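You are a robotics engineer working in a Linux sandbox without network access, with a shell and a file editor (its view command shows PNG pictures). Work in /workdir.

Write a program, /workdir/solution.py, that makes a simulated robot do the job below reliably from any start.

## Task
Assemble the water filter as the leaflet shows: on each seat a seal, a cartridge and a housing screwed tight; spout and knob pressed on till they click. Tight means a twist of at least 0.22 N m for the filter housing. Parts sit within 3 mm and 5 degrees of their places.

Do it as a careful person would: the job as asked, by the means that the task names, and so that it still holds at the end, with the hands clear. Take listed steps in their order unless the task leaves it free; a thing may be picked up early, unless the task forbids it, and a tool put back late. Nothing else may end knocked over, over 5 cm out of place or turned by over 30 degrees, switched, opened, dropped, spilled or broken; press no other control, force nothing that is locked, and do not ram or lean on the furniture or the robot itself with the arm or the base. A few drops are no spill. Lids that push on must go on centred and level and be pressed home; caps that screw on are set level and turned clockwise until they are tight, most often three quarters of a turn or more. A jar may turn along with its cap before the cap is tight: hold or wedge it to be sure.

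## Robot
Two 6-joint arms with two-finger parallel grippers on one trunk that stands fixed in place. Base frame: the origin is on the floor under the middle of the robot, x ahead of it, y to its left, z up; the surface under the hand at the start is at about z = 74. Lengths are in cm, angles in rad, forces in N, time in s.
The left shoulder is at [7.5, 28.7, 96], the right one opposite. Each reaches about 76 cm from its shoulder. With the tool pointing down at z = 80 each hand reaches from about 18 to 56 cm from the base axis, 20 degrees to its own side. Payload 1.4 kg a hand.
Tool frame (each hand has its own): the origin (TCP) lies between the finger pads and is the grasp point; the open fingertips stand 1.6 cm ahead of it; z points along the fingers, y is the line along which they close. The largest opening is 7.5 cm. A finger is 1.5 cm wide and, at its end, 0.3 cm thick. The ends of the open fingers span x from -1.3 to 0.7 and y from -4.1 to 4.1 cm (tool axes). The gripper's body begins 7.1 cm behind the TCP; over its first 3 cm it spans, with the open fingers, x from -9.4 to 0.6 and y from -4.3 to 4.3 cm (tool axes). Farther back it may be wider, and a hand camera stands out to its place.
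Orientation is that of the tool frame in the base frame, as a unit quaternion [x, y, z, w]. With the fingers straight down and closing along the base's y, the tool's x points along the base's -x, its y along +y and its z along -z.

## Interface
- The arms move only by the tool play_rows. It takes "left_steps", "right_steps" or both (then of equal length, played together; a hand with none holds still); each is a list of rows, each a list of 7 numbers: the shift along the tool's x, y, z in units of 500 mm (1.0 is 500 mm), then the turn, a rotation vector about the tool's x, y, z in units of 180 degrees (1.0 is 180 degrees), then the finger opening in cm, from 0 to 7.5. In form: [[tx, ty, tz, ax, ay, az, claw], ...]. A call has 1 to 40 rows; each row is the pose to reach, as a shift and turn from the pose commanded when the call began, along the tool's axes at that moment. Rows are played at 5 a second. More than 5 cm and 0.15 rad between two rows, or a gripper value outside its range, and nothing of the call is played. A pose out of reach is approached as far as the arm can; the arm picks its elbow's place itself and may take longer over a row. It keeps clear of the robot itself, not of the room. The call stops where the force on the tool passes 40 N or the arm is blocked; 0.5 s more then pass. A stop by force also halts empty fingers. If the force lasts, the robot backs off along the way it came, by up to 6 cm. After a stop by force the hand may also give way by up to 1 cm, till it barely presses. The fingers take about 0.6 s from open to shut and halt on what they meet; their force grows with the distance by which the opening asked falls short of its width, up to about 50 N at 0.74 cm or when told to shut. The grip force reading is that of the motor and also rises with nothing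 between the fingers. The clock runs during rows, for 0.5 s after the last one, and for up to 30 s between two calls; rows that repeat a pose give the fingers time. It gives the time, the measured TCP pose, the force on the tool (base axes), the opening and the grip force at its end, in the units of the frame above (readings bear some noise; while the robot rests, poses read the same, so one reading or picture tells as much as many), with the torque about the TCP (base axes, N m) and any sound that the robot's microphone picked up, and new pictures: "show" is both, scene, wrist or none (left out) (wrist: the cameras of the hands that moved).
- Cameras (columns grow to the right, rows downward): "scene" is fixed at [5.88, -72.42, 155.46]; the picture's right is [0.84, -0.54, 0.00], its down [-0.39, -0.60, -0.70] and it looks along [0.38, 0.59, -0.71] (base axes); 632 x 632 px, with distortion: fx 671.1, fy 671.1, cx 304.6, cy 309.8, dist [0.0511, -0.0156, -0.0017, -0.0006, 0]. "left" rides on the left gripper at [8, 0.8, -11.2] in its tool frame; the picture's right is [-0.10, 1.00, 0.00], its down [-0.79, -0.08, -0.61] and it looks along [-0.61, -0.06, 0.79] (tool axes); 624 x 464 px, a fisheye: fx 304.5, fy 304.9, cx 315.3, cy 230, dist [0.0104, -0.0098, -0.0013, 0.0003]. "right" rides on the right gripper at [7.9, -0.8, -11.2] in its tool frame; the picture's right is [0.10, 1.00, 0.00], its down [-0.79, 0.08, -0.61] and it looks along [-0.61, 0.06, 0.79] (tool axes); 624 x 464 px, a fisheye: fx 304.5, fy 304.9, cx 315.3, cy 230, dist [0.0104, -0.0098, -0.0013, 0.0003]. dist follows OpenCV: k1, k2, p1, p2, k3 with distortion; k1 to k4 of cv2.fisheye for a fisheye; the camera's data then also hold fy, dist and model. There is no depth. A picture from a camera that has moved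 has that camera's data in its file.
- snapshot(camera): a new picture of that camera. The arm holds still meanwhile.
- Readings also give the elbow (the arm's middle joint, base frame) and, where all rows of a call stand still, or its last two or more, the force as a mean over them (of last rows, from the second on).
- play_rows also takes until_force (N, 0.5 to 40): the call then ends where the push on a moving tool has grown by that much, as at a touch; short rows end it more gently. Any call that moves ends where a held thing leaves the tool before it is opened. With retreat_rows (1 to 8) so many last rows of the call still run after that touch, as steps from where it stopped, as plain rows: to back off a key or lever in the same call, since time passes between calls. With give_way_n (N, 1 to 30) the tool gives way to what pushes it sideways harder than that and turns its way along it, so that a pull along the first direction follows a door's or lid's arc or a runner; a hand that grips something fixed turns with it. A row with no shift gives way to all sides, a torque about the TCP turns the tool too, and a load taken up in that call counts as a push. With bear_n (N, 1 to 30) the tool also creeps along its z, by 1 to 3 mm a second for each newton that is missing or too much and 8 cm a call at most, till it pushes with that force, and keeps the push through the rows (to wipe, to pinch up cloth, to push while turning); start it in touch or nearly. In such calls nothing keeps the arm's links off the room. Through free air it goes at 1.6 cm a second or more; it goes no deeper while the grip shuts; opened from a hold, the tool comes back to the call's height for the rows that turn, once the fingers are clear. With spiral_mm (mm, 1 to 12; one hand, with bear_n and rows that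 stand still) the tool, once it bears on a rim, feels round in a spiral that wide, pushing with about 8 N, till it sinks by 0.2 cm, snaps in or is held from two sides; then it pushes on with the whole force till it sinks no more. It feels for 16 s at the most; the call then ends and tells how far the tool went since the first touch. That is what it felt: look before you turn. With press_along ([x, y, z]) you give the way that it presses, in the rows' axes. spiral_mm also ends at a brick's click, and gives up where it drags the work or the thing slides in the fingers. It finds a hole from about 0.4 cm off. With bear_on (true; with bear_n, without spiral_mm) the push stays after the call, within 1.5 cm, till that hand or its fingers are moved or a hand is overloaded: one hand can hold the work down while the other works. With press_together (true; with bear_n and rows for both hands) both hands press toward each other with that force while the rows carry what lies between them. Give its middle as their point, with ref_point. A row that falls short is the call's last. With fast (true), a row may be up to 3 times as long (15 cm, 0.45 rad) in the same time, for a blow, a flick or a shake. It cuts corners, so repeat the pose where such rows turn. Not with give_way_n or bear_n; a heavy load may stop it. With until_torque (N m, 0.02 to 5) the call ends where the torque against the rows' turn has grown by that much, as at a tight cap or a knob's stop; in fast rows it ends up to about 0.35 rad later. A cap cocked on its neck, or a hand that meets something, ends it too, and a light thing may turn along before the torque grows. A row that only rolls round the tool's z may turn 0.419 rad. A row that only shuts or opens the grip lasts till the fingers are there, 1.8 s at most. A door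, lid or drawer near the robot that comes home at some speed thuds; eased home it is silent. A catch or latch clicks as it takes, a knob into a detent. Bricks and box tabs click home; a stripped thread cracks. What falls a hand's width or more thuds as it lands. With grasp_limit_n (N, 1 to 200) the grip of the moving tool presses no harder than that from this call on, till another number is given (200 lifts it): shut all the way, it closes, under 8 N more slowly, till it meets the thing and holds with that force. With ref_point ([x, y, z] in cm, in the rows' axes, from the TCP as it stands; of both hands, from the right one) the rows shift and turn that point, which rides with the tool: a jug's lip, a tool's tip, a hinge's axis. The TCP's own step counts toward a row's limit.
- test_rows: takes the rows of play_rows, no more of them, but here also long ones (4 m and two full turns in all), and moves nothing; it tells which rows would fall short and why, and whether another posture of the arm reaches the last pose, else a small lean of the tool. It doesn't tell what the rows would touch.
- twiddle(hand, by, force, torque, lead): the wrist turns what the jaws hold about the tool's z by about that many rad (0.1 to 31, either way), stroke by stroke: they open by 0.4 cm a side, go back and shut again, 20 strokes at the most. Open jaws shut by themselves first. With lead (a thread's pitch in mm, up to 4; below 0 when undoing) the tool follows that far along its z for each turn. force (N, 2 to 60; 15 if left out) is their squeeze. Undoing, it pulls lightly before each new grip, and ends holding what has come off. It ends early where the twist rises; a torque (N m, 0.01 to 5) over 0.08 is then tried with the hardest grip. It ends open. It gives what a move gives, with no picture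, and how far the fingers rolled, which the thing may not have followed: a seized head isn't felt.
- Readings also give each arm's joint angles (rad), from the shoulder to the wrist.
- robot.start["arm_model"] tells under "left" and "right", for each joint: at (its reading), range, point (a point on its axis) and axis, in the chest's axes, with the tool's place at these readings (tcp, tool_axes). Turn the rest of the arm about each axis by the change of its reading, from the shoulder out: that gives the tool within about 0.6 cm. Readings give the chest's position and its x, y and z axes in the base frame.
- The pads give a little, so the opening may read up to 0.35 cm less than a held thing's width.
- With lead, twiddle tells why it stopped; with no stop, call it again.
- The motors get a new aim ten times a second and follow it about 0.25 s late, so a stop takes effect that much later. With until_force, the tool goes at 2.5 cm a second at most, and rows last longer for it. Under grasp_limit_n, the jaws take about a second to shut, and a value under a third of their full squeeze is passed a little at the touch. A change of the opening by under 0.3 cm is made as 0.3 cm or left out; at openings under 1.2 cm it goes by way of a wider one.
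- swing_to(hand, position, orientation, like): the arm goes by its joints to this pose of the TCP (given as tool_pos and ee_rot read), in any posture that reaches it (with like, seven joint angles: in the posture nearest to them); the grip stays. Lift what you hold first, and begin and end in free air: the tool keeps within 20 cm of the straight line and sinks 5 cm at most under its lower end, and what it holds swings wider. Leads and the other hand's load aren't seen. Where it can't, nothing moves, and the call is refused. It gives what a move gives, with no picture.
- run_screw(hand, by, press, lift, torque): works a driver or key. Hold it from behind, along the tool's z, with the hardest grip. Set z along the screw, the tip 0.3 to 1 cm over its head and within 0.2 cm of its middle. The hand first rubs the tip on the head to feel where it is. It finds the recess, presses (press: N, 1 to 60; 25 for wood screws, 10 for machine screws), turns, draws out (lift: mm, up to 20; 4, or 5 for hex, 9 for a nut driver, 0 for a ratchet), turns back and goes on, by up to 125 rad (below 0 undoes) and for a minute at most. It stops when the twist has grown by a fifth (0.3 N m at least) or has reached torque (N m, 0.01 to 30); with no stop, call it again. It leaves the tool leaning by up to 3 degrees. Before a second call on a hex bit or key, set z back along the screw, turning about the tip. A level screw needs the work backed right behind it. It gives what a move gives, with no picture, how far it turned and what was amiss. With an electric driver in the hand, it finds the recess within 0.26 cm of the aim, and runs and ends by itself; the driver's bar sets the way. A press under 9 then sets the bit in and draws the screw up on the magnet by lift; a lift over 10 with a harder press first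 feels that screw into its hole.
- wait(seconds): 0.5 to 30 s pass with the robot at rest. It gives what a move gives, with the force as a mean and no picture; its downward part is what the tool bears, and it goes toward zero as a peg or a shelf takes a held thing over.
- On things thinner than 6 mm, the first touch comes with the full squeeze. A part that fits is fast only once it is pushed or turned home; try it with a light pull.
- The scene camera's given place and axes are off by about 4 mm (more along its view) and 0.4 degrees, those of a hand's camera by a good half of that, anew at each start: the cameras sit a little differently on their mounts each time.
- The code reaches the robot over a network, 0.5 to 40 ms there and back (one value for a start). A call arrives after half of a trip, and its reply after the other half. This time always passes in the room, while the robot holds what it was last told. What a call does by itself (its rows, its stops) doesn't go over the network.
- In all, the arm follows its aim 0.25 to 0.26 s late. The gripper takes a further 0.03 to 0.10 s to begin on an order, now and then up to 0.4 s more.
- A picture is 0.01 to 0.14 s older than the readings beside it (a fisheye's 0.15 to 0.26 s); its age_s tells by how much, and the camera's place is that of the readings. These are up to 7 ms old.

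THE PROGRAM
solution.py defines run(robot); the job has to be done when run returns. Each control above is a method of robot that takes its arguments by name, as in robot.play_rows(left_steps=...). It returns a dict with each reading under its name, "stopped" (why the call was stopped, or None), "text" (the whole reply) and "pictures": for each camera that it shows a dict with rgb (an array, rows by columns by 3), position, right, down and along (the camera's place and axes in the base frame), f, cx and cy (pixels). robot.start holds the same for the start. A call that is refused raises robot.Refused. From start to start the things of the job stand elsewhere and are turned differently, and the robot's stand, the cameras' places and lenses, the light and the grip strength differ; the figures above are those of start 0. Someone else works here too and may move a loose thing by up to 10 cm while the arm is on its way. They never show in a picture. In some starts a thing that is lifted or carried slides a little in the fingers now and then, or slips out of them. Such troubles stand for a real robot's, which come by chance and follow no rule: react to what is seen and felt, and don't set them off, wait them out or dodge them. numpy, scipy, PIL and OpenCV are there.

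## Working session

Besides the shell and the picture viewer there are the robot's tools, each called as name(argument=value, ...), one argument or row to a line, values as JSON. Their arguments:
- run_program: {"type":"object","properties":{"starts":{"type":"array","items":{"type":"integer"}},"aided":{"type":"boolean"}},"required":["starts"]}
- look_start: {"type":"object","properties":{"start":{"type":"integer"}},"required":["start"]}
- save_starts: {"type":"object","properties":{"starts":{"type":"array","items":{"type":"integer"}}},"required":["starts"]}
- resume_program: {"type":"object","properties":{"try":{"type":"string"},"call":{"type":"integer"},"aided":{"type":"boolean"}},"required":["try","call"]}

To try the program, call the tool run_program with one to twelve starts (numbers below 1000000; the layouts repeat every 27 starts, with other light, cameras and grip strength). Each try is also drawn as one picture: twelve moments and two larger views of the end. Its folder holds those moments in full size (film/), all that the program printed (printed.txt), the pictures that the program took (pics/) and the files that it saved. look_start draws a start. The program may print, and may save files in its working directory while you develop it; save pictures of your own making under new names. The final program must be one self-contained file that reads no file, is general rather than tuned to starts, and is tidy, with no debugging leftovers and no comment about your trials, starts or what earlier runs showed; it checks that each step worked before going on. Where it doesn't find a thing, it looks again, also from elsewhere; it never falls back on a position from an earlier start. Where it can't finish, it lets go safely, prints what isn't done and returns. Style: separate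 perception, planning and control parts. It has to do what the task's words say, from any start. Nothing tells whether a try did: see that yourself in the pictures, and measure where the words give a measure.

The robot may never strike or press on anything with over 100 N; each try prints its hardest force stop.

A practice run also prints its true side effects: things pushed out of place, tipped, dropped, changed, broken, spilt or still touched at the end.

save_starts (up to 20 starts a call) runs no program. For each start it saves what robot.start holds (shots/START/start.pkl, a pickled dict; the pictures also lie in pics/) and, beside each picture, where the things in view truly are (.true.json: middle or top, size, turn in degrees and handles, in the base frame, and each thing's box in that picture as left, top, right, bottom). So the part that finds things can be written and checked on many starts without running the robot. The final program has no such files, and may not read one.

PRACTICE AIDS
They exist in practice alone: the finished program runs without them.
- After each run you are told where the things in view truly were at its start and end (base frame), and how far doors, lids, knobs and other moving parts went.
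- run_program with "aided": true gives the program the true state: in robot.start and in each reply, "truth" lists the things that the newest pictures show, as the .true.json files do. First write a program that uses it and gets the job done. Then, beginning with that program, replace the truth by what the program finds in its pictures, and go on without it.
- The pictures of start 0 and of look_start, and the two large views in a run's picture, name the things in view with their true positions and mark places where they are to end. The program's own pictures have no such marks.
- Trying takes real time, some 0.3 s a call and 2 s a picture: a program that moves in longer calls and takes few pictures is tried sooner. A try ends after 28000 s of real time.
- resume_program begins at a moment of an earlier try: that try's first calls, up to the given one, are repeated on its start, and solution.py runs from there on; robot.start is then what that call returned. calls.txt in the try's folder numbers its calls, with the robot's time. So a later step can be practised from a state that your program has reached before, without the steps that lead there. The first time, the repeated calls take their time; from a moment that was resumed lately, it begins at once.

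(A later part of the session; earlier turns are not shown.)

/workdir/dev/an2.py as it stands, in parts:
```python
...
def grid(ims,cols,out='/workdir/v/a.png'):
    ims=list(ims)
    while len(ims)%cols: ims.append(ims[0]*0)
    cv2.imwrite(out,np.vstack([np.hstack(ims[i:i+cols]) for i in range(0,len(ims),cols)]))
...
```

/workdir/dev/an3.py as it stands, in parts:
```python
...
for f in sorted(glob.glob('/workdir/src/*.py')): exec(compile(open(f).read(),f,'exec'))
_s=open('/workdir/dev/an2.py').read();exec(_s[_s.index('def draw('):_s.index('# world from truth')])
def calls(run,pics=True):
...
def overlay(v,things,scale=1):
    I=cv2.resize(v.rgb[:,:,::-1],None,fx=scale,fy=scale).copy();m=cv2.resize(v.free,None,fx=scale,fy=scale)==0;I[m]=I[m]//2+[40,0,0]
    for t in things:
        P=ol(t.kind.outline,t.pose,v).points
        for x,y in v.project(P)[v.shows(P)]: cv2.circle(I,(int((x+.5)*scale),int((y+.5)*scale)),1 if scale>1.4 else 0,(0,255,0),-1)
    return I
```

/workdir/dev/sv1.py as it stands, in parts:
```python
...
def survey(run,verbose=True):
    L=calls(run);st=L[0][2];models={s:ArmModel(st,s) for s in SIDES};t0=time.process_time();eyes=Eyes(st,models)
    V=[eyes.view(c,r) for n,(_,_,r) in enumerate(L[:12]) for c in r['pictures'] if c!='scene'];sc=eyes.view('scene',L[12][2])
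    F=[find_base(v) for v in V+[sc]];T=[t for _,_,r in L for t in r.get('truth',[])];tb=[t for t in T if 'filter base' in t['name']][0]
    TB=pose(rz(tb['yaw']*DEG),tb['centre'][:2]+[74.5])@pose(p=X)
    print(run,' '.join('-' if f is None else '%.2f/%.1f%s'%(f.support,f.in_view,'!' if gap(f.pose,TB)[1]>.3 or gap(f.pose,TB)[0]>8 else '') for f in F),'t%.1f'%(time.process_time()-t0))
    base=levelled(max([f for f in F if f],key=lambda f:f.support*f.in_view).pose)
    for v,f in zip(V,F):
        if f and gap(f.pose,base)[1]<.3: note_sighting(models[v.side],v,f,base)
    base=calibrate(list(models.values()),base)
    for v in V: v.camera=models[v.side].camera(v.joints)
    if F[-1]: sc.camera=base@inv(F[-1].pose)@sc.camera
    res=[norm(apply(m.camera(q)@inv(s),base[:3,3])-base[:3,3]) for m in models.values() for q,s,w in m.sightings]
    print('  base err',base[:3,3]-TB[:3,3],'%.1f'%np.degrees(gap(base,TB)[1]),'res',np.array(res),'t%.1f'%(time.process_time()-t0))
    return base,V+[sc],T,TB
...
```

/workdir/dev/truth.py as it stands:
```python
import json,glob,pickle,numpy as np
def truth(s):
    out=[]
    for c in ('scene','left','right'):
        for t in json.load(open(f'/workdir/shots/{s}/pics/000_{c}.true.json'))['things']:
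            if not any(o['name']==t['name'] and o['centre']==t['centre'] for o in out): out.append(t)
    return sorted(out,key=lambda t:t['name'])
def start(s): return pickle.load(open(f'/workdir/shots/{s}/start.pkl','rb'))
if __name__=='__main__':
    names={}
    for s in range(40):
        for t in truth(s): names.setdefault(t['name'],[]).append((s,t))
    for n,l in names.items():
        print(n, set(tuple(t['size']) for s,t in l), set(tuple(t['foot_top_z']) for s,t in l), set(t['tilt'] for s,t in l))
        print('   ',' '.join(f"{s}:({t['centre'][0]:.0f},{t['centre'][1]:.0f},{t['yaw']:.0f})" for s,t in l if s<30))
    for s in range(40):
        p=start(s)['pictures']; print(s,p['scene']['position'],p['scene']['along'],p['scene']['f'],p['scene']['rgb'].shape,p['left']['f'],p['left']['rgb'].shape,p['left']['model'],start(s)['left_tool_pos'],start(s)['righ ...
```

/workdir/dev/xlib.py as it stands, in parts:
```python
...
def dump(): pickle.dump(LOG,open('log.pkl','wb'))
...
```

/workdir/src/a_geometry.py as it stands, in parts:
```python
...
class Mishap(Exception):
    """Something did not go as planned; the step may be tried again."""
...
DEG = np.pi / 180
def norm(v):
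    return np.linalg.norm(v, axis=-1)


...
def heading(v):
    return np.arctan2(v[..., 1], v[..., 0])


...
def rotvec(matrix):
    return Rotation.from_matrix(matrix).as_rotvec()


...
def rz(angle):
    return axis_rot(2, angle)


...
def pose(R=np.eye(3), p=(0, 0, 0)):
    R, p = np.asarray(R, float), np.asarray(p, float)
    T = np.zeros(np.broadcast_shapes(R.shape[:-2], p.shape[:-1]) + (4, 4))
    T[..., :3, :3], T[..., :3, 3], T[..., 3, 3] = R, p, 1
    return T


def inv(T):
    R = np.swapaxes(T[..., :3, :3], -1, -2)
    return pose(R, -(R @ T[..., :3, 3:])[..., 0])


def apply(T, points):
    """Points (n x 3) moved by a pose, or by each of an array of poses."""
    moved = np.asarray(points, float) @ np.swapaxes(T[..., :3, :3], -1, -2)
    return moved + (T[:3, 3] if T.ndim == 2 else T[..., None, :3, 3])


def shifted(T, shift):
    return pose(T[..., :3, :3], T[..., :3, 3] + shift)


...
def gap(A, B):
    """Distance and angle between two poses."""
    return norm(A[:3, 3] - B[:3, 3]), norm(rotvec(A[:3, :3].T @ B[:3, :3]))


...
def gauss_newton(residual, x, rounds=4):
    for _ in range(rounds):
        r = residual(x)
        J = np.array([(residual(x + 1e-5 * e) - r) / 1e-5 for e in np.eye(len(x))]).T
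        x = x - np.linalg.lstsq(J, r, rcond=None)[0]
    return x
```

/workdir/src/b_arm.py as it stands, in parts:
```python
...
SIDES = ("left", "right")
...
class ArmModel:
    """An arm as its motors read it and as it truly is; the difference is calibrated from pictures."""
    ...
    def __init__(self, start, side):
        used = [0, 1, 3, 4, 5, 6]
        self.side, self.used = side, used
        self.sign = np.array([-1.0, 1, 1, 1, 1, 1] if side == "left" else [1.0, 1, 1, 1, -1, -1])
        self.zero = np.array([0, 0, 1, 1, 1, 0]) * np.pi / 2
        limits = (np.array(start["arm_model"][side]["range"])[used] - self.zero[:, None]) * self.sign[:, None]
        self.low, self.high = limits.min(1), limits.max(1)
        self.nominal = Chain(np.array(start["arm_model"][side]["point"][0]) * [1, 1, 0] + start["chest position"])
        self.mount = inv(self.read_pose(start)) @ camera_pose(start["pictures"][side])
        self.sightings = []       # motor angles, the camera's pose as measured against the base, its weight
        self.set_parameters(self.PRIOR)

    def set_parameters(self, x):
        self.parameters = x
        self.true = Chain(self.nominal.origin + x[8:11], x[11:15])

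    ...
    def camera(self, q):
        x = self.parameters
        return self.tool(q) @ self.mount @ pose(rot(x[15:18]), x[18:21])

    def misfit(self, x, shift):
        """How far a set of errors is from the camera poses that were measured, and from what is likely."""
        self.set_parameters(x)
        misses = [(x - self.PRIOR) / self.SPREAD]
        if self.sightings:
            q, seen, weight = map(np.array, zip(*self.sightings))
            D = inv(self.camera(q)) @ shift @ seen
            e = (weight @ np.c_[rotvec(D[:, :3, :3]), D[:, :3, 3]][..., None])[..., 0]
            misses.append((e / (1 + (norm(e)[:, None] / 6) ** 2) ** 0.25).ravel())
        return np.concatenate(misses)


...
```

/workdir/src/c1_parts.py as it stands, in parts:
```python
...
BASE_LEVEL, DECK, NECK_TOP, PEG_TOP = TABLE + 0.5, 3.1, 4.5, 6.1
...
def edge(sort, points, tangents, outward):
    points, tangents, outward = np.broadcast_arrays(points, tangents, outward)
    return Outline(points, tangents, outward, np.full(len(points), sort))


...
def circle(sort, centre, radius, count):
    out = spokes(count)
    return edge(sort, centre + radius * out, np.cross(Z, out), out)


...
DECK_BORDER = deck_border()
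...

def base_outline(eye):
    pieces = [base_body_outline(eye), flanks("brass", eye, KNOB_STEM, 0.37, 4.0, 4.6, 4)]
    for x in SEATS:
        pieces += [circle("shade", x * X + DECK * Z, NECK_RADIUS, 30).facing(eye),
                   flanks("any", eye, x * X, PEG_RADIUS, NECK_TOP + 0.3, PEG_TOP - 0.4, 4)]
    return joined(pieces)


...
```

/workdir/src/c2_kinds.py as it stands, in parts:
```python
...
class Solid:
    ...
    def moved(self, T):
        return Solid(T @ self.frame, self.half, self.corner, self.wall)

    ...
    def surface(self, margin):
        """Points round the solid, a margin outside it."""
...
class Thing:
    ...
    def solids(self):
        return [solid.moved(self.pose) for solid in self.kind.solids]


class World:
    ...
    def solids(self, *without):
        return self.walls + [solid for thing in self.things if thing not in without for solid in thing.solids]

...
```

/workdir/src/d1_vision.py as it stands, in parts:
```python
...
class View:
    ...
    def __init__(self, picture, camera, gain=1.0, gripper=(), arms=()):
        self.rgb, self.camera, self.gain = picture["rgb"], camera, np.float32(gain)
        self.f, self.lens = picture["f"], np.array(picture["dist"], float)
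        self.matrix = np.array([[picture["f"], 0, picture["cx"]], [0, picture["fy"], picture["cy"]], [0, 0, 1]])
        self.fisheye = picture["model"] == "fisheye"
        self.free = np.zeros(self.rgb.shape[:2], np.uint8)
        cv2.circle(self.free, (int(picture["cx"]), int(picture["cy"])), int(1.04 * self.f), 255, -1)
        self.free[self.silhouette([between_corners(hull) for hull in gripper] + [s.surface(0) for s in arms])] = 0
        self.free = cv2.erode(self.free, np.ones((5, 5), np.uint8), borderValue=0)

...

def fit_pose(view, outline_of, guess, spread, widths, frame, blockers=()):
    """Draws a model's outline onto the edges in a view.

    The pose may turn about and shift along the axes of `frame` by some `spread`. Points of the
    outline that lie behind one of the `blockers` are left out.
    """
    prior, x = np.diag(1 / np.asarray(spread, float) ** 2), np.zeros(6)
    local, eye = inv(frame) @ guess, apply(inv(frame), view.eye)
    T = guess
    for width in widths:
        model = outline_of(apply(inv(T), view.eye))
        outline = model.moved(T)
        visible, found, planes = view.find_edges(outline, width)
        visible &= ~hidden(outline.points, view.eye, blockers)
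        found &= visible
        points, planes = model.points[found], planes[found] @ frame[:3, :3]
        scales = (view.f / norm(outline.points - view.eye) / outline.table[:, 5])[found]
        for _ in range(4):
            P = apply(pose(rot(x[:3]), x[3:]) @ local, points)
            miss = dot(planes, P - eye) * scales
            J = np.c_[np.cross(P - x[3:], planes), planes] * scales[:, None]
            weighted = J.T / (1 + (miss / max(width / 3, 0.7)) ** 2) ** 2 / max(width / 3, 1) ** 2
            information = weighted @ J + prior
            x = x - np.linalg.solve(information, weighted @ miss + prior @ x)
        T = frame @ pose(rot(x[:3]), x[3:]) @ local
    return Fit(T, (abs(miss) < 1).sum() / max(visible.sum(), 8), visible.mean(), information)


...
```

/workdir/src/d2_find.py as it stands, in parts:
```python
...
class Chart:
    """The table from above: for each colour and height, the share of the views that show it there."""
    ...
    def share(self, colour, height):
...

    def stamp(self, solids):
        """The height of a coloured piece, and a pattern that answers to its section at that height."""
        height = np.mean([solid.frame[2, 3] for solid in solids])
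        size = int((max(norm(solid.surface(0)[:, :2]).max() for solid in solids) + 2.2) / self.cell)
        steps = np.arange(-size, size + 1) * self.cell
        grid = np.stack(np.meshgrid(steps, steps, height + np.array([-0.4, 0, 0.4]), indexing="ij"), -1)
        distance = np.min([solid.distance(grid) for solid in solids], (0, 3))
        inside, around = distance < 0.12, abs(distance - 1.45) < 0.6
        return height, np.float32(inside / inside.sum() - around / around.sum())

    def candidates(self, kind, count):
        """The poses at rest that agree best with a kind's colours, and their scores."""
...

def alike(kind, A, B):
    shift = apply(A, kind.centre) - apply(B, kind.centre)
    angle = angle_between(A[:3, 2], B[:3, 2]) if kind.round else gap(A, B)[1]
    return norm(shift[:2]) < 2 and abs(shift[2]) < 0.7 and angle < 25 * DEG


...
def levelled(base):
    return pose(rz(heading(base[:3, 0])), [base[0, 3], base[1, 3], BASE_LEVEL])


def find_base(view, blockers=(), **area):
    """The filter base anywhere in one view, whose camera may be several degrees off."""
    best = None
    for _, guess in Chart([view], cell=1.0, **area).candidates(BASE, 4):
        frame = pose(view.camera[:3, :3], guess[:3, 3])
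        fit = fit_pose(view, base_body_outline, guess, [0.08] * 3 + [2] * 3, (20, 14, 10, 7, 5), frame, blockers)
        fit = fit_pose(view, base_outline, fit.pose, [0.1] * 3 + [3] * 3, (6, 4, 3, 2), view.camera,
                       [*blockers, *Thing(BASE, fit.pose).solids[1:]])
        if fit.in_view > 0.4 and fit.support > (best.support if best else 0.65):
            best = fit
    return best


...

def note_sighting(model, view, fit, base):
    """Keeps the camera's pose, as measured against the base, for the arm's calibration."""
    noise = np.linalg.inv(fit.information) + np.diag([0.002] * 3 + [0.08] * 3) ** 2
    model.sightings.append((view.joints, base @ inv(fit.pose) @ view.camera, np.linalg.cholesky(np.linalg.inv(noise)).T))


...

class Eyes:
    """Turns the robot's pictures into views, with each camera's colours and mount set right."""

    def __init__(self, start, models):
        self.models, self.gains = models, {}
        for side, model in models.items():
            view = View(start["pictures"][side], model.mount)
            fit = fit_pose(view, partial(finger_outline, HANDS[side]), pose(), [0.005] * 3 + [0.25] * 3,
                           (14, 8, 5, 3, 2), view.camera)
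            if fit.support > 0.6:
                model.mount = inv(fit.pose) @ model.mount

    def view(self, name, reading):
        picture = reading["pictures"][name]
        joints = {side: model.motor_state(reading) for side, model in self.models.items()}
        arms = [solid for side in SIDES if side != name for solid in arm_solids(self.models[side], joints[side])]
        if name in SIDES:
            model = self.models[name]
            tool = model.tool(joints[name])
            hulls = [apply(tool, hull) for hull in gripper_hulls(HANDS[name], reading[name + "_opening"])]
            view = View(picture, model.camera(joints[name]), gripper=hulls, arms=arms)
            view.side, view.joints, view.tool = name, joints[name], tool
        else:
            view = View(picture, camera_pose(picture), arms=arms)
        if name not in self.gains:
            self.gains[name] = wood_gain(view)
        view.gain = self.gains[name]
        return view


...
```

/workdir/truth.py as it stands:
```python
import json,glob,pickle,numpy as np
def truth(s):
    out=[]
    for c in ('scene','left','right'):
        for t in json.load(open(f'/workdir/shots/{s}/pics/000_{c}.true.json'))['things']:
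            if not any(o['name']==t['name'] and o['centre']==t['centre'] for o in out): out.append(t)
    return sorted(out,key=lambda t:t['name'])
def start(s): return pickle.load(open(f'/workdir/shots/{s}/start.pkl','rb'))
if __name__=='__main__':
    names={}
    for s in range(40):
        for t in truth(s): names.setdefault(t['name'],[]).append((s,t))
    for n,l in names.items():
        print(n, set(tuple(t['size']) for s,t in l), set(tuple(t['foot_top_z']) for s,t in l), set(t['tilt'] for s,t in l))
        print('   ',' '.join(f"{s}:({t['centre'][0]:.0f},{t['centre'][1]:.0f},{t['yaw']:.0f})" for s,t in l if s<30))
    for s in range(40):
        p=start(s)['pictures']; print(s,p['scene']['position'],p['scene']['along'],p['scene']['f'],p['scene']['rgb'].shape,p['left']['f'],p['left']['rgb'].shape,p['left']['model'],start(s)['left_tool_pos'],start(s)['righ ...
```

```bash
cd /workdir; sed -i "s/:_s.index('# world from truth')\]/:]/" dev/an3.py; python dev/sv1.py 3 7 8 9 12 13 17 18 19 22 25 26
```

```text
Traceback (most recent call last):
  File "/workdir/dev/sv1.py", line 19, in <module>
    out=survey('025_start'+s);pickle.dump(out,open('/tmp/sv%s.pkl'%s,'wb'))
  File "/workdir/dev/sv1.py", line 4, in survey
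    V=[eyes.view(c,r) for n,(_,_,r) in enumerate(L[:12]) for c in r['pictures'] if c!='scene'];sc=eyes.view('scene',L[12][2])
                                                                                                  ~~~~~~~~~^^^^^^^^^^^^^^^^^^
  File "/workdir/src/d2_find.py", line 218, in view
    joints = {side: model.motor_state(reading) for side, model in self.models.items()}
                    ~~~~~~~~~~~~~~~~~^^^^^^^^^
  File "/workdir/src/b_arm.py", line 102, in motor_state
    q = self.read_joints(reading)
  File "/workdir/src/b_arm.py", line 94, in read_joints
    return (np.array(reading[self.side + "_joint angles"])[self.used] - self.zero) * self.sign
                     ~~~~~~~^^^^^^^^^^^^^^^^^^^^^^^^^^^^^
KeyError: 'left_joint angles'
```

```bash
cd /workdir; python - <<'E'
def sub(f,a,b,n=1):
    s=open(f).read();assert a in s,(f,a);open(f,'w').write(s.replace(a,b,n))
sub('src/d2_find.py','''    def view(self, name, reading):
        picture = reading["pictures"][name]
''','''    def view(self, name, picture, reading):
''')
sub('dev/sv1.py',"eyes.view(c,r)","eyes.view(c,r['pictures'][c],r)")
sub('dev/sv1.py',"eyes.view('scene',L[12][2])","eyes.view('scene',L[12][2]['pictures']['scene'],L[11][2])")
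E
python dev/sv1.py 3 7 8 9 12 13 17 18 19 22 25 26
```

```text
025_start3 - - 0.67/0.8 0.97/1.0 - - - - - - 0.68/1.0! t1.6
  base err [ 0.47 -1.08  0.  ] 1.3 res [1.21 0.12] t1.6
025_start7 - - 0.99/1.0 0.98/1.0 - 0.98/0.8 - - - - 0.80/1.0 t1.5
  base err [0.39 0.29 0.  ] 0.8 res [0.81 0.59 1.07] t1.5
025_start8 - - 0.67/0.8 - - - 0.67/0.8 - 0.66/1.0 - 0.85/0.9 t1.5
  base err [ 9.22 -4.72  0.  ] 4.2 res [2.32 5.51 1.35] t1.6
025_start9 - - - - - - - 0.88/0.6 - - 0.68/1.0 t1.5
  base err [0.79 0.14 0.  ] 1.6 res [1.27] t1.6
025_start12 0.66/0.8 0.66/0.7! - - - - - - - - 0.88/1.0 t1.5
  base err [6.33 0.87 0.  ] 0.9 res [2.29] t1.5
025_start13 0.71/0.6! 0.99/0.6 0.98/1.0 0.94/0.7 - 0.67/0.8! - 0.86/0.7 - - - t1.5
  base err [1.86 2.17 0.  ] 4.6 res [1.31 1.   1.96 3.32] t1.6
025_start17 - - 0.98/1.0 0.92/1.0 0.97/0.5 0.98/0.8 - 0.70/1.0 - 0.66/0.8! 0.70/1.0! t1.5
  base err [-0.35 -1.06  0.  ] 2.8 res [0.61 0.54 0.79 1.04 1.77] t1.5
025_start18 - - 0.98/0.9 0.97/1.0 - - - - - - 0.89/1.0 t1.5
  base err [-0.27 -0.29  0.  ] 0.5 res [0.07 0.07] t1.5
025_start19 - - - - - - - - - - 0.81/1.0 t1.5
  base err [ 0.58 -0.25  0.  ] 0.3 res [] t1.5
025_start22 - - - 0.95/1.0 - - - - 0.98/0.4 - 0.90/1.0 t1.5
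  base err [-0.44 -0.26  0.  ] 0.2 res [0.   0.12] t1.6
025_start25 - 0.72/0.6 - - 0.95/1.0 - - 0.97/1.0 - - 0.71/1.0! t1.6
  base err [ 0.92 -1.36  0.  ] 0.2 res [1.7  0.15 0.01] t1.6
025_start26 - - - - - - - - - - - t1.5Traceback (most recent call last):
  File "/workdir/dev/sv1.py", line 19, in <module>
    out=survey('025_start'+s);pickle.dump(out,open('/tmp/sv%s.pkl'%s,'wb'))
  File "/workdir/dev/sv1.py", line 8, in survey
    base=levelled(max([f for f in F if f],key=lambda f:f.support*f.in_view).pose)
                  ~~~^^^^^^^^^^^^^^^^^^^^^^^^^^^^^^^^^^^^^^^^^^^^^^^^^^^^^^
ValueError: max() iterable argument is empty
```

```bash
cd /workdir; cat > /tmp/m.py <<'E'
exec(open('/workdir/dev/an3.py').read())
ims=[]
for run,n,c in (('12',2,'left'),('12',7,'right'),('26',2,'left'),('26',12,'scene')):
    L=calls('025_start'+run);st=L[0][2];models={s:ArmModel(st,s) for s in SIDES};eyes=Eyes(st,models)
    v=eyes.view(c,L[n][2]['pictures'][c],L[min(n,11)][2]);ch=Chart([v],cell=1.);C=ch.candidates(BASE,4);print(v.gain,[(round(s,2),T[:2,3],round(np.degrees(heading(T[:3,0])))) for s,T in C])
    g=C[0][1];frame=pose(v.camera[:3,:3],g[:3,3]);f=fit_pose(v,base_body_outline,g,[.08]*3+[2]*3,(20,14,10,7,5),frame);print(f.support,f.in_view)
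    ims+=[overlay(v,[Thing(BASE,g)])[:300,:624],overlay(v,[Thing(BASE,f.pose)])[:300,:624],cv2.resize(cv2.cvtColor(np.uint8(ch.share(PALE,1.8)*255),cv2.COLOR_GRAY2BGR),(624,300))]
grid(ims,3)
E
python /tmp/m.py
```

```text
[1.23 1.23 1.33] [(0.63, array([44.  ,  5.03]), 90), (0.62, array([44.  ,  5.97]), -90), (0.55, array([45.  ,  2.97]), -90), (0.55, array([44.  ,  9.03]), 90)]
0.6559633027522935 1.0
[1.09 1.1  1.26] [(0.79, array([41.  ,  8.03]), 90), (0.79, array([41.  ,  8.97]), -90), (0.71, array([41.  , 12.03]), 90), (0.68, array([41.  , 12.97]), -90)]
0.6926605504587156 1.0
[1.19 1.25 1.51] [(0.73, array([44.  ,  2.97]), -90), (0.71, array([44.  ,  0.03]), 90), (0.7, array([44.  ,  4.03]), 90), (0.7, array([100.  , -40.03]), -90)]
0.6743119266055045 1.0
[0.68 0.65 0.61] [(0.89, array([43.  ,  4.97]), -90), (0.89, array([43.  ,  4.03]), 90), (0.7, array([43.  ,  8.97]), -90), (0.69, array([43.  ,  8.03]), 90)]
0.8440366972477065 1.0
```

View /workdir/v/a.png

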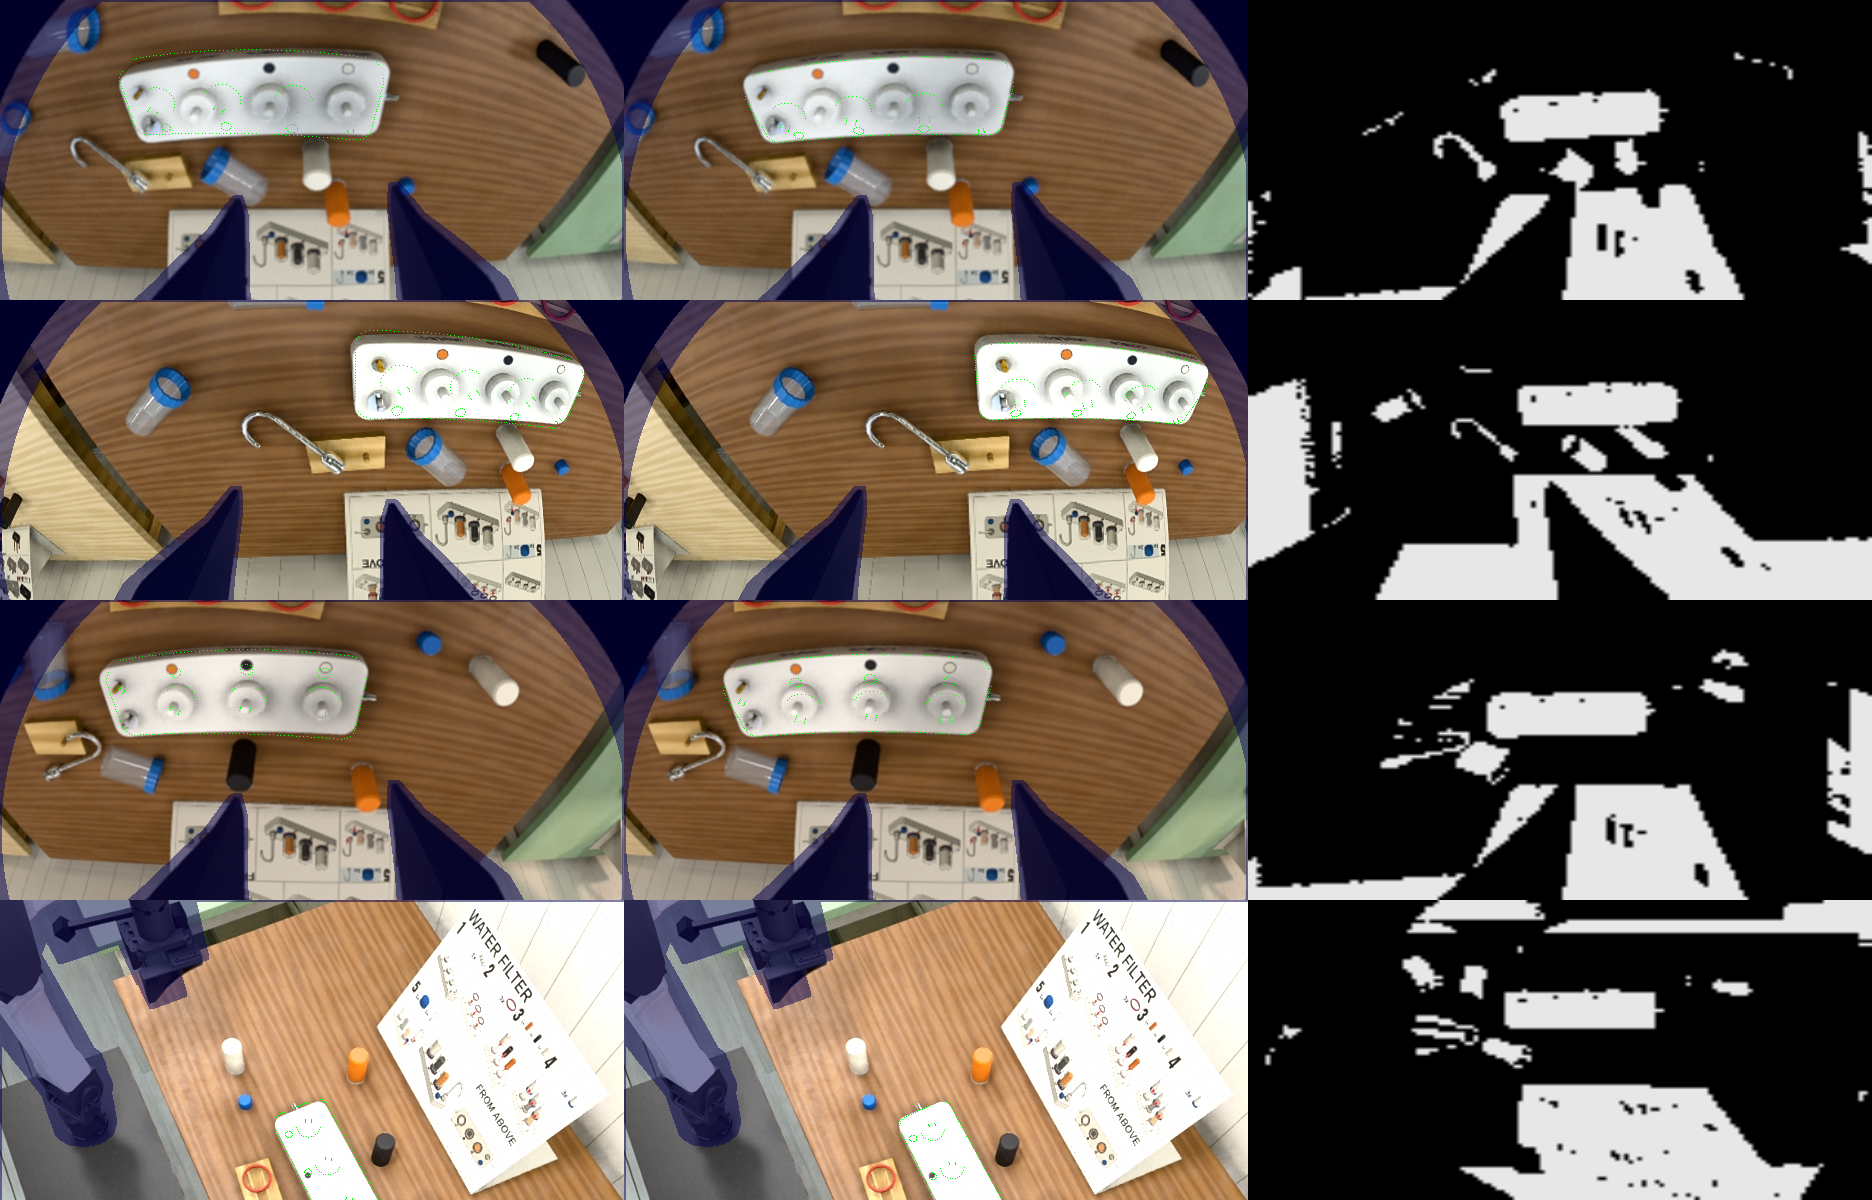

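```bash
cd /workdir; python - <<'E'
def sub(f,a,b,n=1):
    s=open(f).read();assert a in s,(f,a);open(f,'w').write(s.replace(a,b,n))
f='src/c1_parts.py'
sub(f,'''def base_outline(eye):''','''def deck_outline(eye):
    border, out = DECK_BORDER
    return edge("deck", border - 0.1 * out + (DECK - 0.1) * Z, np.cross(Z, out), out)


def base_outline(eye):''')
f='src/d2_find.py'
s=open(f).read();i=s.index('def find_base(');j=s.index('def note_sighting')
s=s[:i]+'''def fit_base(view, guess, blockers, tilt, shift, width):
    """The filter base near a guess. Its near side shows two edges, so either may lead the way."""
    frame, spread, fits = pose(view.camera[:3, :3], guess[:3, 3]), [tilt] * 3 + [shift] * 3, []
    for outline, reach in itertools.product((base_body_outline, deck_outline), (width, width / 2)):
        rough = fit_pose(view, outline, guess, spread, (reach, 0.7 * reach, 5), frame, blockers).pose
        fits.append(fit_pose(view, base_outline, guess, spread, (6, 4, 3, 2), frame,
                             [*blockers, *Thing(BASE, rough).solids[1:]], rough))
        if fits[-1].support > 0.9:
            break
    return max(fits, key=lambda fit: fit.support)


def find_base(view, blockers=(), **area):
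    """The filter base anywhere in one view, whose camera may be several degrees off."""
    best = None
    for _, guess in Chart([view], cell=1.0, **area).candidates(BASE, 4):
        fit = fit_base(view, guess, blockers, 0.06, 2.0, 18)
        if fit.in_view > 0.4 and fit.support > (best.support if best else 0.75):
            best = fit
        if best and best.support > 0.9:
            break
    return best


'''+s[j:]
s=s.replace("return norm(shift[:2]) < 2 and","return norm(shift[:2]) < (6 if kind is BASE else 2) and")
open(f,'w').write(s)
f='src/d1_vision.py'
sub(f,'frame, blockers=()):','frame, blockers=(), start=None):')
sub(f,'''    T = guess
    for width''','''    T = guess if start is None else start
    step = inv(frame) @ T @ inv(local)
    x = np.r_[rotvec(step[:3, :3]), step[:3, 3]]
    for width''')
sub(f,"prior, x = np.diag(1 / np.asarray(spread, float) ** 2), np.zeros(6)","prior = np.diag(1 / np.asarray(spread, float) ** 2)")
sub(f,'''    The pose may turn about and shift along the axes of `frame` by some `spread`. Points of the
    outline that lie behind one of the `blockers` are left out.''','''    The pose may turn about and shift along the axes of `frame` by some `spread` from the guess. Points
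    of the outline that lie behind one of the `blockers` are left out. The search sets out from `start`.''')
E
python dev/sv1.py 3 7 8 9 12 13 17 18 19 22 25 26
```

```text
025_start3 - - 0.98/0.9 0.97/1.0 0.94/1.0 - - - - - 0.88/1.0 t2.7
  base err [-0.12 -0.36  0.  ] 2.2 res [0.5  0.68 1.61] t2.7
025_start7 - 0.98/0.6 0.99/1.0 0.98/1.0 0.99/0.8 0.98/0.8 0.96/1.0 0.98/1.0 - 0.92/1.0 0.79/1.0 t1.8
  base err [-0.22  0.19  0.  ] 1.2 res [1.04 1.05 0.68 0.98 1.44 2.42 2.55 4.23] t1.9
025_start8 - - 0.91/0.9 - 0.95/0.8 - 0.97/0.9 0.95/1.0 0.97/1.0 - - t2.4
  base err [0.41 0.52 0.  ] 0.5 res [0.16 0.32 0.3  0.18 0.55] t2.4
025_start9 0.96/0.8 - 0.89/0.9 0.93/0.8 - 0.94/1.0 0.96/1.0 0.89/0.6 - 0.99/0.9 0.80/1.0 t2.4
  base err [-0.42  1.88  0.  ] 3.9 res [2.31 2.65 2.94 0.33 0.09 0.13 0.52] t2.5
025_start12 0.97/0.9 0.94/0.9 0.94/1.0 - - 0.97/0.9 0.99/1.0 - - 0.99/1.0 0.87/1.0 t2.4
  base err [-0.85  0.99  0.  ] 2.3 res [1.07 1.35 1.41 0.12 0.16 0.41] t2.4
025_start13 - 0.99/0.6 0.98/1.0 0.94/0.7 - 0.98/0.9 - - - - 0.88/0.9 t2.8
  base err [1.42 1.23 0.  ] 2.2 res [0.57 0.67 1.77 1.79] t2.8
025_start17 - - 0.98/1.0 0.92/1.0 0.96/0.5 - 0.99/1.0 - - 0.98/0.9 0.91/1.0 t2.3
  base err [-0.3   0.41  0.  ] 1.4 res [1.03 0.83 1.21 1.83 2.23] t2.4
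025_start18 - - 0.98/0.9 0.97/1.0 0.99/0.9 - - - 0.96/0.9 - 0.90/1.0 t2.8
  base err [-0.38 -0.37  0.  ] 0.5 res [0.25 0.06 0.44 0.34] t2.8
025_start19 0.98/0.8 0.96/0.8 0.94/1.0 - - 0.96/0.9 - - - 0.98/1.0 0.82/1.0 t2.3
  base err [ 1.44 -0.82  0.  ] 1.2 res [1.55 2.12 1.   1.58 0.48] t2.4
025_start22 - - - 0.95/1.0 0.98/0.8 - - 0.99/0.9 0.98/0.4 0.98/0.8 0.91/1.0 t2.4
  base err [-0.08  0.45  0.  ] 0.4 res [0.12 0.19 0.91 0.74 1.27] t2.5
025_start25 0.97/0.8 - 0.96/1.0 0.94/1.0 0.95/1.0 - - 0.97/1.0 - 0.98/0.7 0.90/1.0 t2.1
  base err [0.39 0.23 0.  ] 0.1 res [0.16 0.11 0.9  0.73 0.25 0.33] t2.1
025_start26 0.98/0.9 0.93/0.9 0.94/1.0 - - 0.97/0.8 - - - 0.99/1.0 - t2.5
  base err [0.94 0.23 0.  ] 0.3 res [1.76 1.68 0.55 1.24 0.68] t2.5
```

```bash
cd /workdir; python - <<'E'
def sub(f,a,b,n=1):
    s=open(f).read();assert a in s,(f,a);open(f,'w').write(s.replace(a,b,n))
f='src/b_arm.py'
sub(f,'''            q, seen, weight = map(np.array, zip(*self.sightings))
            D = inv(self.camera(q)) @ shift @ seen
            e = (weight @ np.c_[rotvec(D[:, :3, :3]), D[:, :3, 3]][..., None])[..., 0]
''','''            q, seen, weight = map(np.array, zip(*self.sightings))
            seen = self.camera(q) @ seen
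            e = np.c_[rotvec(seen[:, :3, :3] @ base[:3, :3].T), seen[:, :3, 3] - base[:3, 3]]
            e = (weight @ e[..., None])[..., 0]
''')
sub(f,'''def misfit(self, x, shift):
        """How far a set of errors is from the camera poses that were measured, and from what is likely."""''','''def misfit(self, x, base):
        """How badly a set of errors agrees with the sightings of the filter base, and with what is likely."""''')
sub(f,"# motor angles, the camera's pose as measured against the base, its weight","# motor angles, the filter base's pose in the camera's frame, its weight")
f='src/d2_find.py'
sub(f,"pose(view.camera[:3, :3], guess[:3, 3]), [tilt]","pose(p=guess[:3, 3]), [tilt]")
s=open(f).read();i=s.index('def note_sighting');j=s.index('class Eyes')
s=s[:i]+'''def note_sighting(model, view, fit):
    noise = np.linalg.inv(fit.information) + np.diag([0.003] * 3 + [0.12] * 3) ** 2
    model.sightings.append((view.joints, inv(view.camera) @ fit.pose, np.linalg.cholesky(np.linalg.inv(noise)).T))


def calibrate(models, base):
    """Fits the errors of both arms to their sightings of the filter base, whose place it gives."""
    def placed(x):
        return shifted(base @ pose(rz(x[2])), [x[0], x[1], 0])

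    def residual(x):
        return np.concatenate([m.misfit(p, placed(x)) for m, p in zip(models, x[3:].reshape(2, -1))] + [x[:3] / 10])

    x = gauss_newton(residual, np.concatenate([np.zeros(3)] + [model.parameters for model in models]))
    for model, parameters in zip(models, x[3:].reshape(2, -1)):
        model.set_parameters(parameters)
    return placed(x)


'''+s[j:]
open(f,'w').write(s)
sub('dev/sv1.py','v,f,base)','v,f)')
sub('dev/sv1.py','norm(apply(m.camera(q)@inv(s),base[:3,3])-base[:3,3])','gap(m.camera(q)@s,base)[0]')
E
cat > /tmp/m.py <<'E'
exec(open('/workdir/dev/an3.py').read())
ims=[]
for run,n,c in (('3',7,'right'),('3',8,'right'),('13',10,'right'),('26',7,'right'),('22',2,'left')):
    L=calls('025_start'+run);st=L[0][2];models={s:ArmModel(st,s) for s in SIDES};eyes=Eyes(st,models);eyes.view(c,st['pictures'][c],st)
    v=eyes.view(c,L[n][2]['pictures'][c],L[min(n,11)][2]);ch=Chart([v],cell=1.);C=ch.candidates(BASE,4);print(v.gain,[(round(s,2),T[:2,3],round(np.degrees(heading(T[:3,0])))) for s,T in C])
    F=[fit_base(v,g,(),.06,2,18) for _,g in C];print([(round(f.support,2),round(f.in_view,2)) for f in F]);g=C[0][1];f=max(F,key=lambda f:f.support)
    ims+=[overlay(v,[Thing(BASE,g)])[:260,:624],overlay(v,[Thing(BASE,f.pose)])[:260,:624],cv2.resize(cv2.cvtColor(np.uint8(ch.share(PALE,1.8)*255),cv2.COLOR_GRAY2BGR),(400,260))]
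cv2.imwrite('v/a.png',np.vstack([np.hstack(ims[i:i+3]) for i in range(0,len(ims),3)]))
E
python /tmp/m.py
```

```text
[1.21 1.16 1.08] [(0.55, array([76.98, -8.18]), -170), (0.54, array([77.02, -7.82]), 10), (0.47, array([86.18, 25.02]), 80), (0.47, array([86.82, 25.98]), -100)]
[(np.float64(0.33), np.float64(0.61)), (np.float64(0.29), np.float64(0.86)), (np.float64(0.5), np.float64(0.65)), (np.float64(0.4), np.float64(0.77))]
[1.21 1.16 1.08] [(0.54, array([92.97, -0.65]), 20), (0.54, array([93.03, -0.35]), -160), (0.54, array([93.34, 37.21]), -130), (0.52, array([92.66, 36.79]), 50)]
[(np.float64(0.14), np.float64(0.98)), (np.float64(0.17), np.float64(0.86)), (np.float64(0.38), np.float64(0.77)), (np.float64(0.43), np.float64(0.72))]
[1.41 1.47 1.79] [(0.7, array([80.34, 39.21]), -130), (0.7, array([79.66, 38.79]), 50), (0.55, array([50.18,  2.02]), 80), (0.53, array([50.82,  8.98]), -100)]
[(np.float64(0.42), np.float64(0.78)), (np.float64(0.54), np.float64(0.67)), (np.float64(0.67), np.float64(0.92)), (np.float64(0.57), np.float64(1.0))]
[1.1  1.11 1.15] [(0.77, array([45.  , 11.97]), -90), (0.75, array([45.  , 12.03]), 90)]
[(np.float64(0.59), np.float64(1.0)), (np.float64(0.6), np.float64(0.95))]
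[1.21 1.23 1.36] [(0.74, array([66.97, 70.  ]), 180), (0.72, array([67.03, 70.  ]), 0), (0.53, array([61.02, 69.18]), 10), (0.52, array([58.18,  7.02]), 80)]
[(np.float64(0.2), np.float64(0.95)), (np.float64(0.19), np.float64(0.96)), (np.float64(0.19), np.float64(0.86)), (np.float64(0.67), np.float64(0.91))]
```

View /workdir/v/a.png

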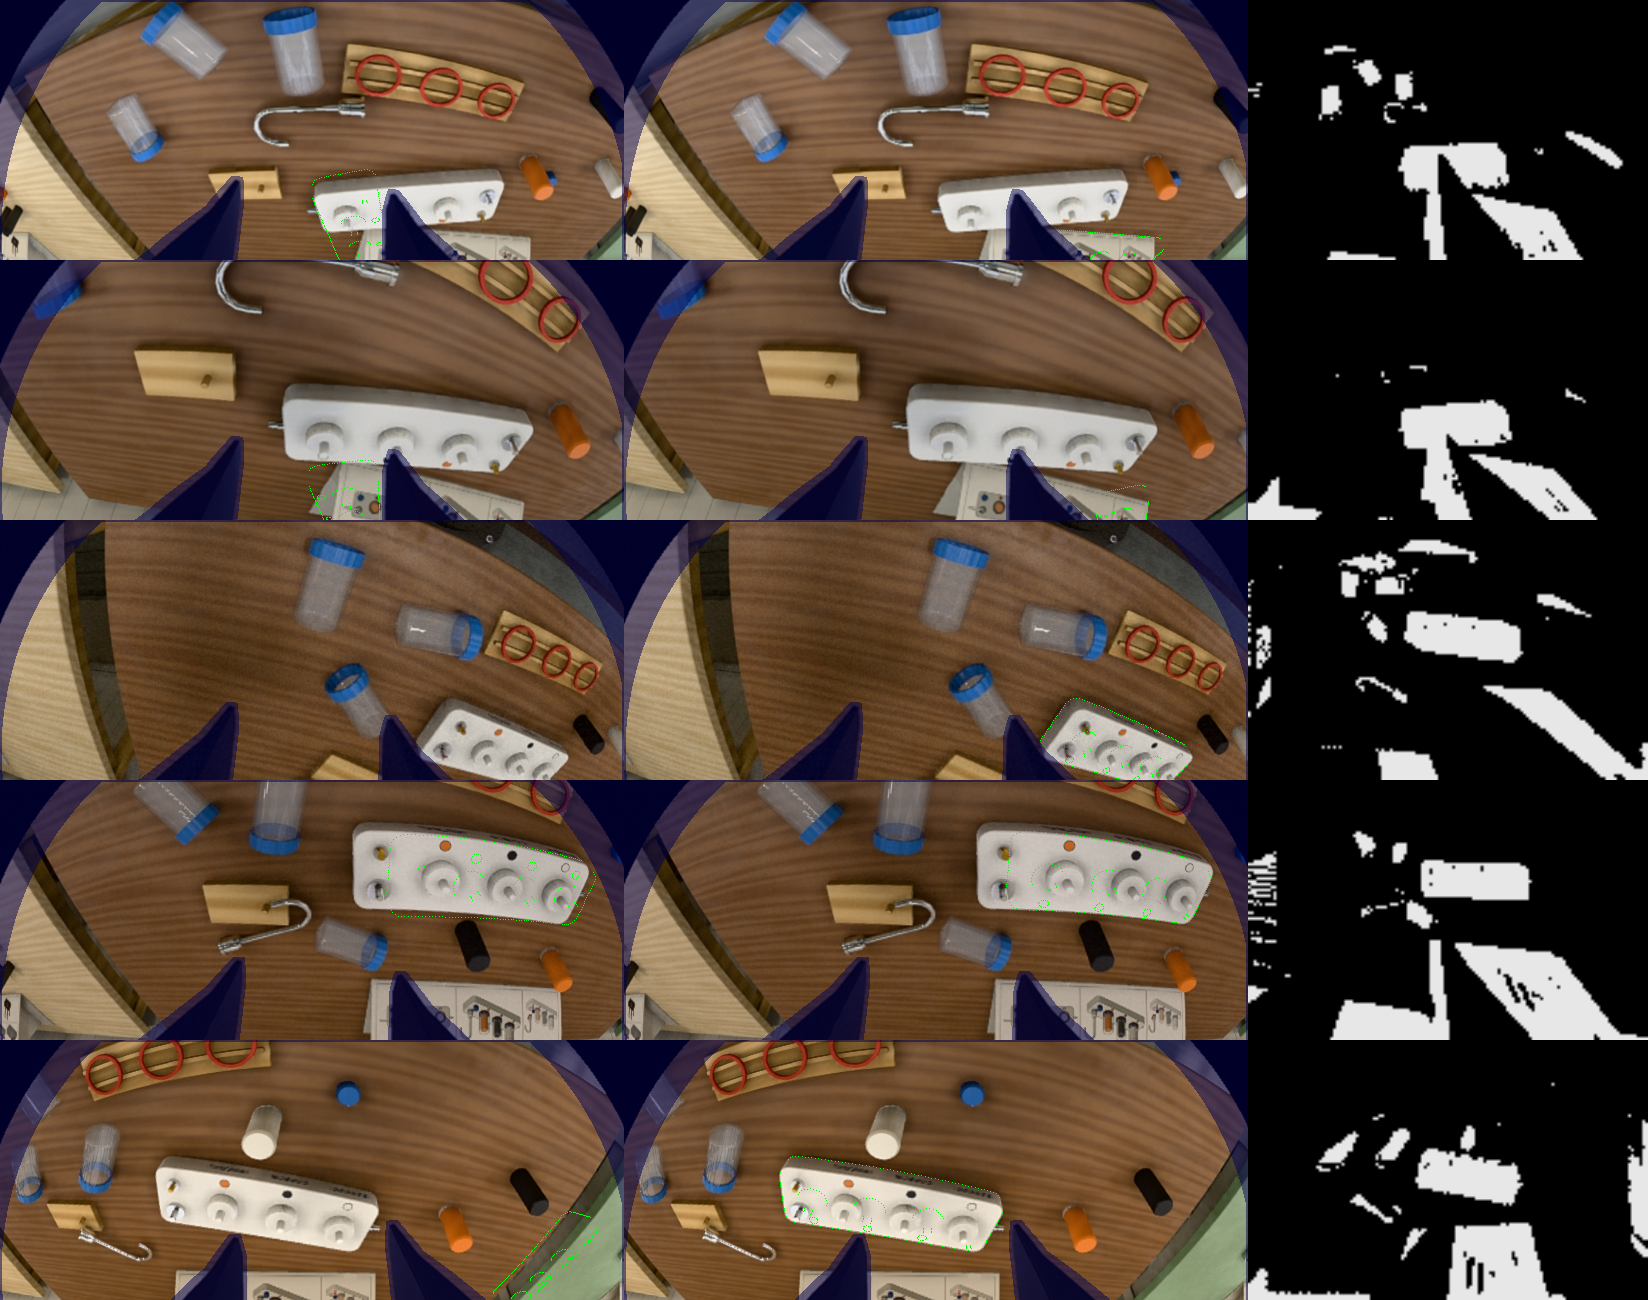

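```bash
cd /workdir; python - <<'E'
def sub(f,a,b,n=1):
    s=open(f).read();assert a in s,(f,a);open(f,'w').write(s.replace(a,b,n))
f='src/d2_find.py'
s=open(f).read();i=s.index('    def stamp(self');j=s.index('def alike')
s=s[:i]+'''    def matcher(self, colour, solids):
        """For any turn, a map of how well a coloured piece's section fits there and stands out from its surround."""
        height = np.mean([solid.frame[2, 3] for solid in solids])
        radius = max(norm(solid.surface(0)[:, :2]).max() for solid in solids)
        belt = max(1.2, max(solid.half[:2].min() for solid in solids) * 0.7)
        size = int((radius + belt + 1) / self.cell)
        steps = np.arange(-size, size + 1) * self.cell
        grid = np.stack(np.meshgrid(steps, steps, height + np.array([-0.4, 0, 0.4]), indexing="ij"), -1)
        distance = np.min([solid.distance(grid) for solid in solids], (0, 3))
        inside, around = [np.float32(m / m.sum()) for m in (distance < 0.12, (distance > 0.85) & (distance < 0.85 + belt))]
        share = self.share(colour, height)
        spill = share + 0.3 * (self.share(SEEN, height) == 0).astype(np.float32)
        share, spill = [cv2.GaussianBlur(m, (0, 0), (belt - 0.9) / 2 / self.cell) for m in (share, spill)]
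        return lambda yaw: cv2.filter2D(share, -1, spun(inside, yaw)) - cv2.filter2D(spill, -1, spun(around, yaw))

    def candidates(self, kind, count):
        """The poses at rest that agree best with a kind's colours, and their scores."""
        found = []
        for rest, floor in itertools.product(kind.rests, kind.floors):
            rest = shifted(rest, floor * Z - apply(rest, kind.centre) * [1, 1, 0])
            matchers = [self.matcher(colour, [solid.moved(rest) for solid in solids]) for colour, solids in kind.paints]
            for yaw in [0] if kind.round and rest[2, 2] > 0.9 else np.arange(0, 360, 10):
                score = self.allowed * np.mean([matcher(yaw) for matcher in matchers], 0)
                for _ in range(2):
                    _, best, _, peak = cv2.minMaxLoc(score)
                    found.append((best, pose(rz(yaw * DEG), self.points[peak[::-1]]) @ rest))
                    cv2.circle(score, peak, int(3 / self.cell), 0, -1)
        chosen = []
        for score, T in sorted(found, key=lambda f: -f[0]):
            if len(chosen) < count and score > 0.12 and not any(alike(kind, T, other) for _, other in chosen):
                chosen.append((score, T))
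        return [(score, T) for score, T in chosen if score > chosen[0][0] - 0.25]


def spun(pattern, degrees):
    middle = (len(pattern) - 1) / 2
    return cv2.warpAffine(pattern, cv2.getRotationMatrix2D((middle, middle), float(degrees), 1), pattern.shape)


'''+s[j:]
i=s.index('def find_base(');j=s.index('def note_sighting')
s=s[:i]+'''def find_base(view, near, radius, blockers=()):
    """The filter base within some distance of a place, in a view whose camera may be several degrees off."""
    chart = Chart([view], near[:2], (radius + 22, radius + 22), 1.0)
    chart.allowed = norm(chart.points[..., :2] - near[:2]) < radius
    best = None
    for _, guess in chart.candidates(BASE, 4):
        fit = fit_base(view, guess, blockers, 0.06, 2.0, 18)
        if fit.in_view > 0.4 and fit.support > (best.support if best else 0.75):
            best = fit
        if best and best.support > 0.9:
            break
    return best


def first_sight(models, views):
    """Finds the filter base, calibrates the arms against it and sets the views' cameras right."""
    chart = Chart(views, cell=1.0)
    chart.allowed = abs(chart.points[..., 1]) < 45
    wrist_views = [view for view in views if view.side]
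    for _, guess in chart.candidates(BASE, 6):
        fits = {view: find_base(view, guess[:3, 3], 10) for view in wrist_views}
        found = [fit for fit in fits.values() if fit]
        if len(found) > 1:
            break
    else:
        raise Mishap("the filter base was not found")
    base = levelled(max(found, key=lambda fit: fit.support * fit.in_view).pose)
    while fits:
        fits = {view: fit for view, fit in fits.items()
                if fit and fit.support > 0.8 and fit.in_view > 0.4 and gap(fit.pose, base)[1] < 0.4}
        for view, fit in fits.items():
            note_sighting(models[view.side], view, fit)
            wrist_views.remove(view)
        base = calibrate(list(models.values()), base)
        for view in views:
            if view.side:
                view.camera = models[view.side].camera(view.joints)
        fits = fits and {view: fit_base(view, base, (), 0.03, 1.5, 14) for view in wrist_views}
    return base


'''+s[j:]
open(f,'w').write(s)
sub('src/d1_vision.py',"        self.fisheye = picture","        self.side = self.joints = self.tool = None      # of the arm that carries the camera\n        self.fisheye = picture")
E
cat > dev/sv1.py <<'E'
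exec(open('/workdir/dev/an3.py').read())
def survey(run,verbose=True):
    L=calls(run);st=L[0][2];models={s:ArmModel(st,s) for s in SIDES};t0=time.process_time();eyes=Eyes(st,models)
    V=[eyes.view(c,r['pictures'][c],r) for n,(_,_,r) in enumerate(L[:12]) for c in r['pictures'] if c!='scene'];sc=eyes.view('scene',L[12][2]['pictures']['scene'],L[11][2])
    T=[t for _,_,r in L for t in r.get('truth',[])];tb=[t for t in T if 'filter base' in t['name']][0]
    TB=pose(rz(tb['yaw']*DEG),tb['centre'][:2]+[74.5])@pose(p=X)
    base=first_sight(models,V+[sc]);f=fit_base(sc,base,(),.01,.8,12)
    if f.support>.7: sc.camera=base@inv(f.pose)@sc.camera
    res=[gap(m.camera(q)@s,base)[0] for m in models.values() for q,s,w in m.sightings]
    print(run,'err',base[:2,3]-TB[:2,3],'%.1f'%np.degrees(gap(base,TB)[1]),[len(m.sightings) for m in models.values()],'res',np.array(res),'scene %.2f'%f.support,'t%.1f'%(time.process_time()-t0))
    return base,V+[sc],T,TB
if __name__=='__main__':
    for s in sys.argv[1:]:
        out=survey('025_start'+s);pickle.dump(out,open('/tmp/sv%s.pkl'%s,'wb'))
E
python dev/sv1.py 3 7 8 9 12 13 17 18 19 22 25 26
```

```text
025_start3 err [-0.07 -1.45] 1.6 [3, 3] res [0.06 0.08 0.14 0.09 0.05 0.28] scene 0.88 t2.2
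025_start7 err [ 1.18 -0.12] 0.8 [5, 4] res [0.16 0.1  0.08 0.09 0.1  0.33 0.31 0.36 0.37] scene 0.80 t1.4
025_start8 err [0.24 0.47] 0.5 [3, 5] res [0.07 0.06 0.24 0.22 0.08 0.35 0.33 0.18] scene 0.61 t2.5
025_start9 err [-0.27  1.47] 2.7 [4, 5] res [2.04 1.19 1.28 1.75 0.17 0.13 0.08 0.14 0.22] scene 0.67 t1.6
025_start12 err [-0.64  0.84] 1.5 [4, 3] res [0.16 0.1  0.09 0.25 0.14 0.1  0.18] scene 0.88 t1.9
025_start13 err [ 0.9  -1.72] 2.0 [5, 4] res [0.22 0.23 0.1  0.2  1.11 0.14 0.19 0.1  0.09] scene 0.88 t2.3
025_start17 err [ 0.76 -1.25] 1.8 [5, 4] res [0.12 0.1  0.04 0.11 0.18 0.15 0.1  0.05 0.12] scene 0.90 t2.4
025_start18 err [-0.69 -1.43] 1.4 [3, 3] res [0.09 0.04 0.24 0.07 0.03 0.06] scene 0.90 t2.5
025_start19 err [-0.26 -0.91] 1.3 [4, 3] res [0.03 0.06 0.02 0.14 0.11 0.14 0.17] scene 0.80 t2.0
025_start22 err [-0.23 -0.55] 1.1 [5, 4] res [8.51 0.35 0.06 0.19 0.08 0.15 0.05 0.13 0.21] scene 0.89 t2.4
025_start25 err [ 0.24 -0.06] 0.4 [5, 5] res [0.24 0.19 0.56 0.18 0.25 0.37 0.24 0.08 0.12 0.09] scene 0.88 t1.6
025_start26 err [-1.    0.07] 0.1 [4, 3] res [0.16 0.1  0.23 0.12 0.11 0.13 0.08] scene 0.58 t2.4
```

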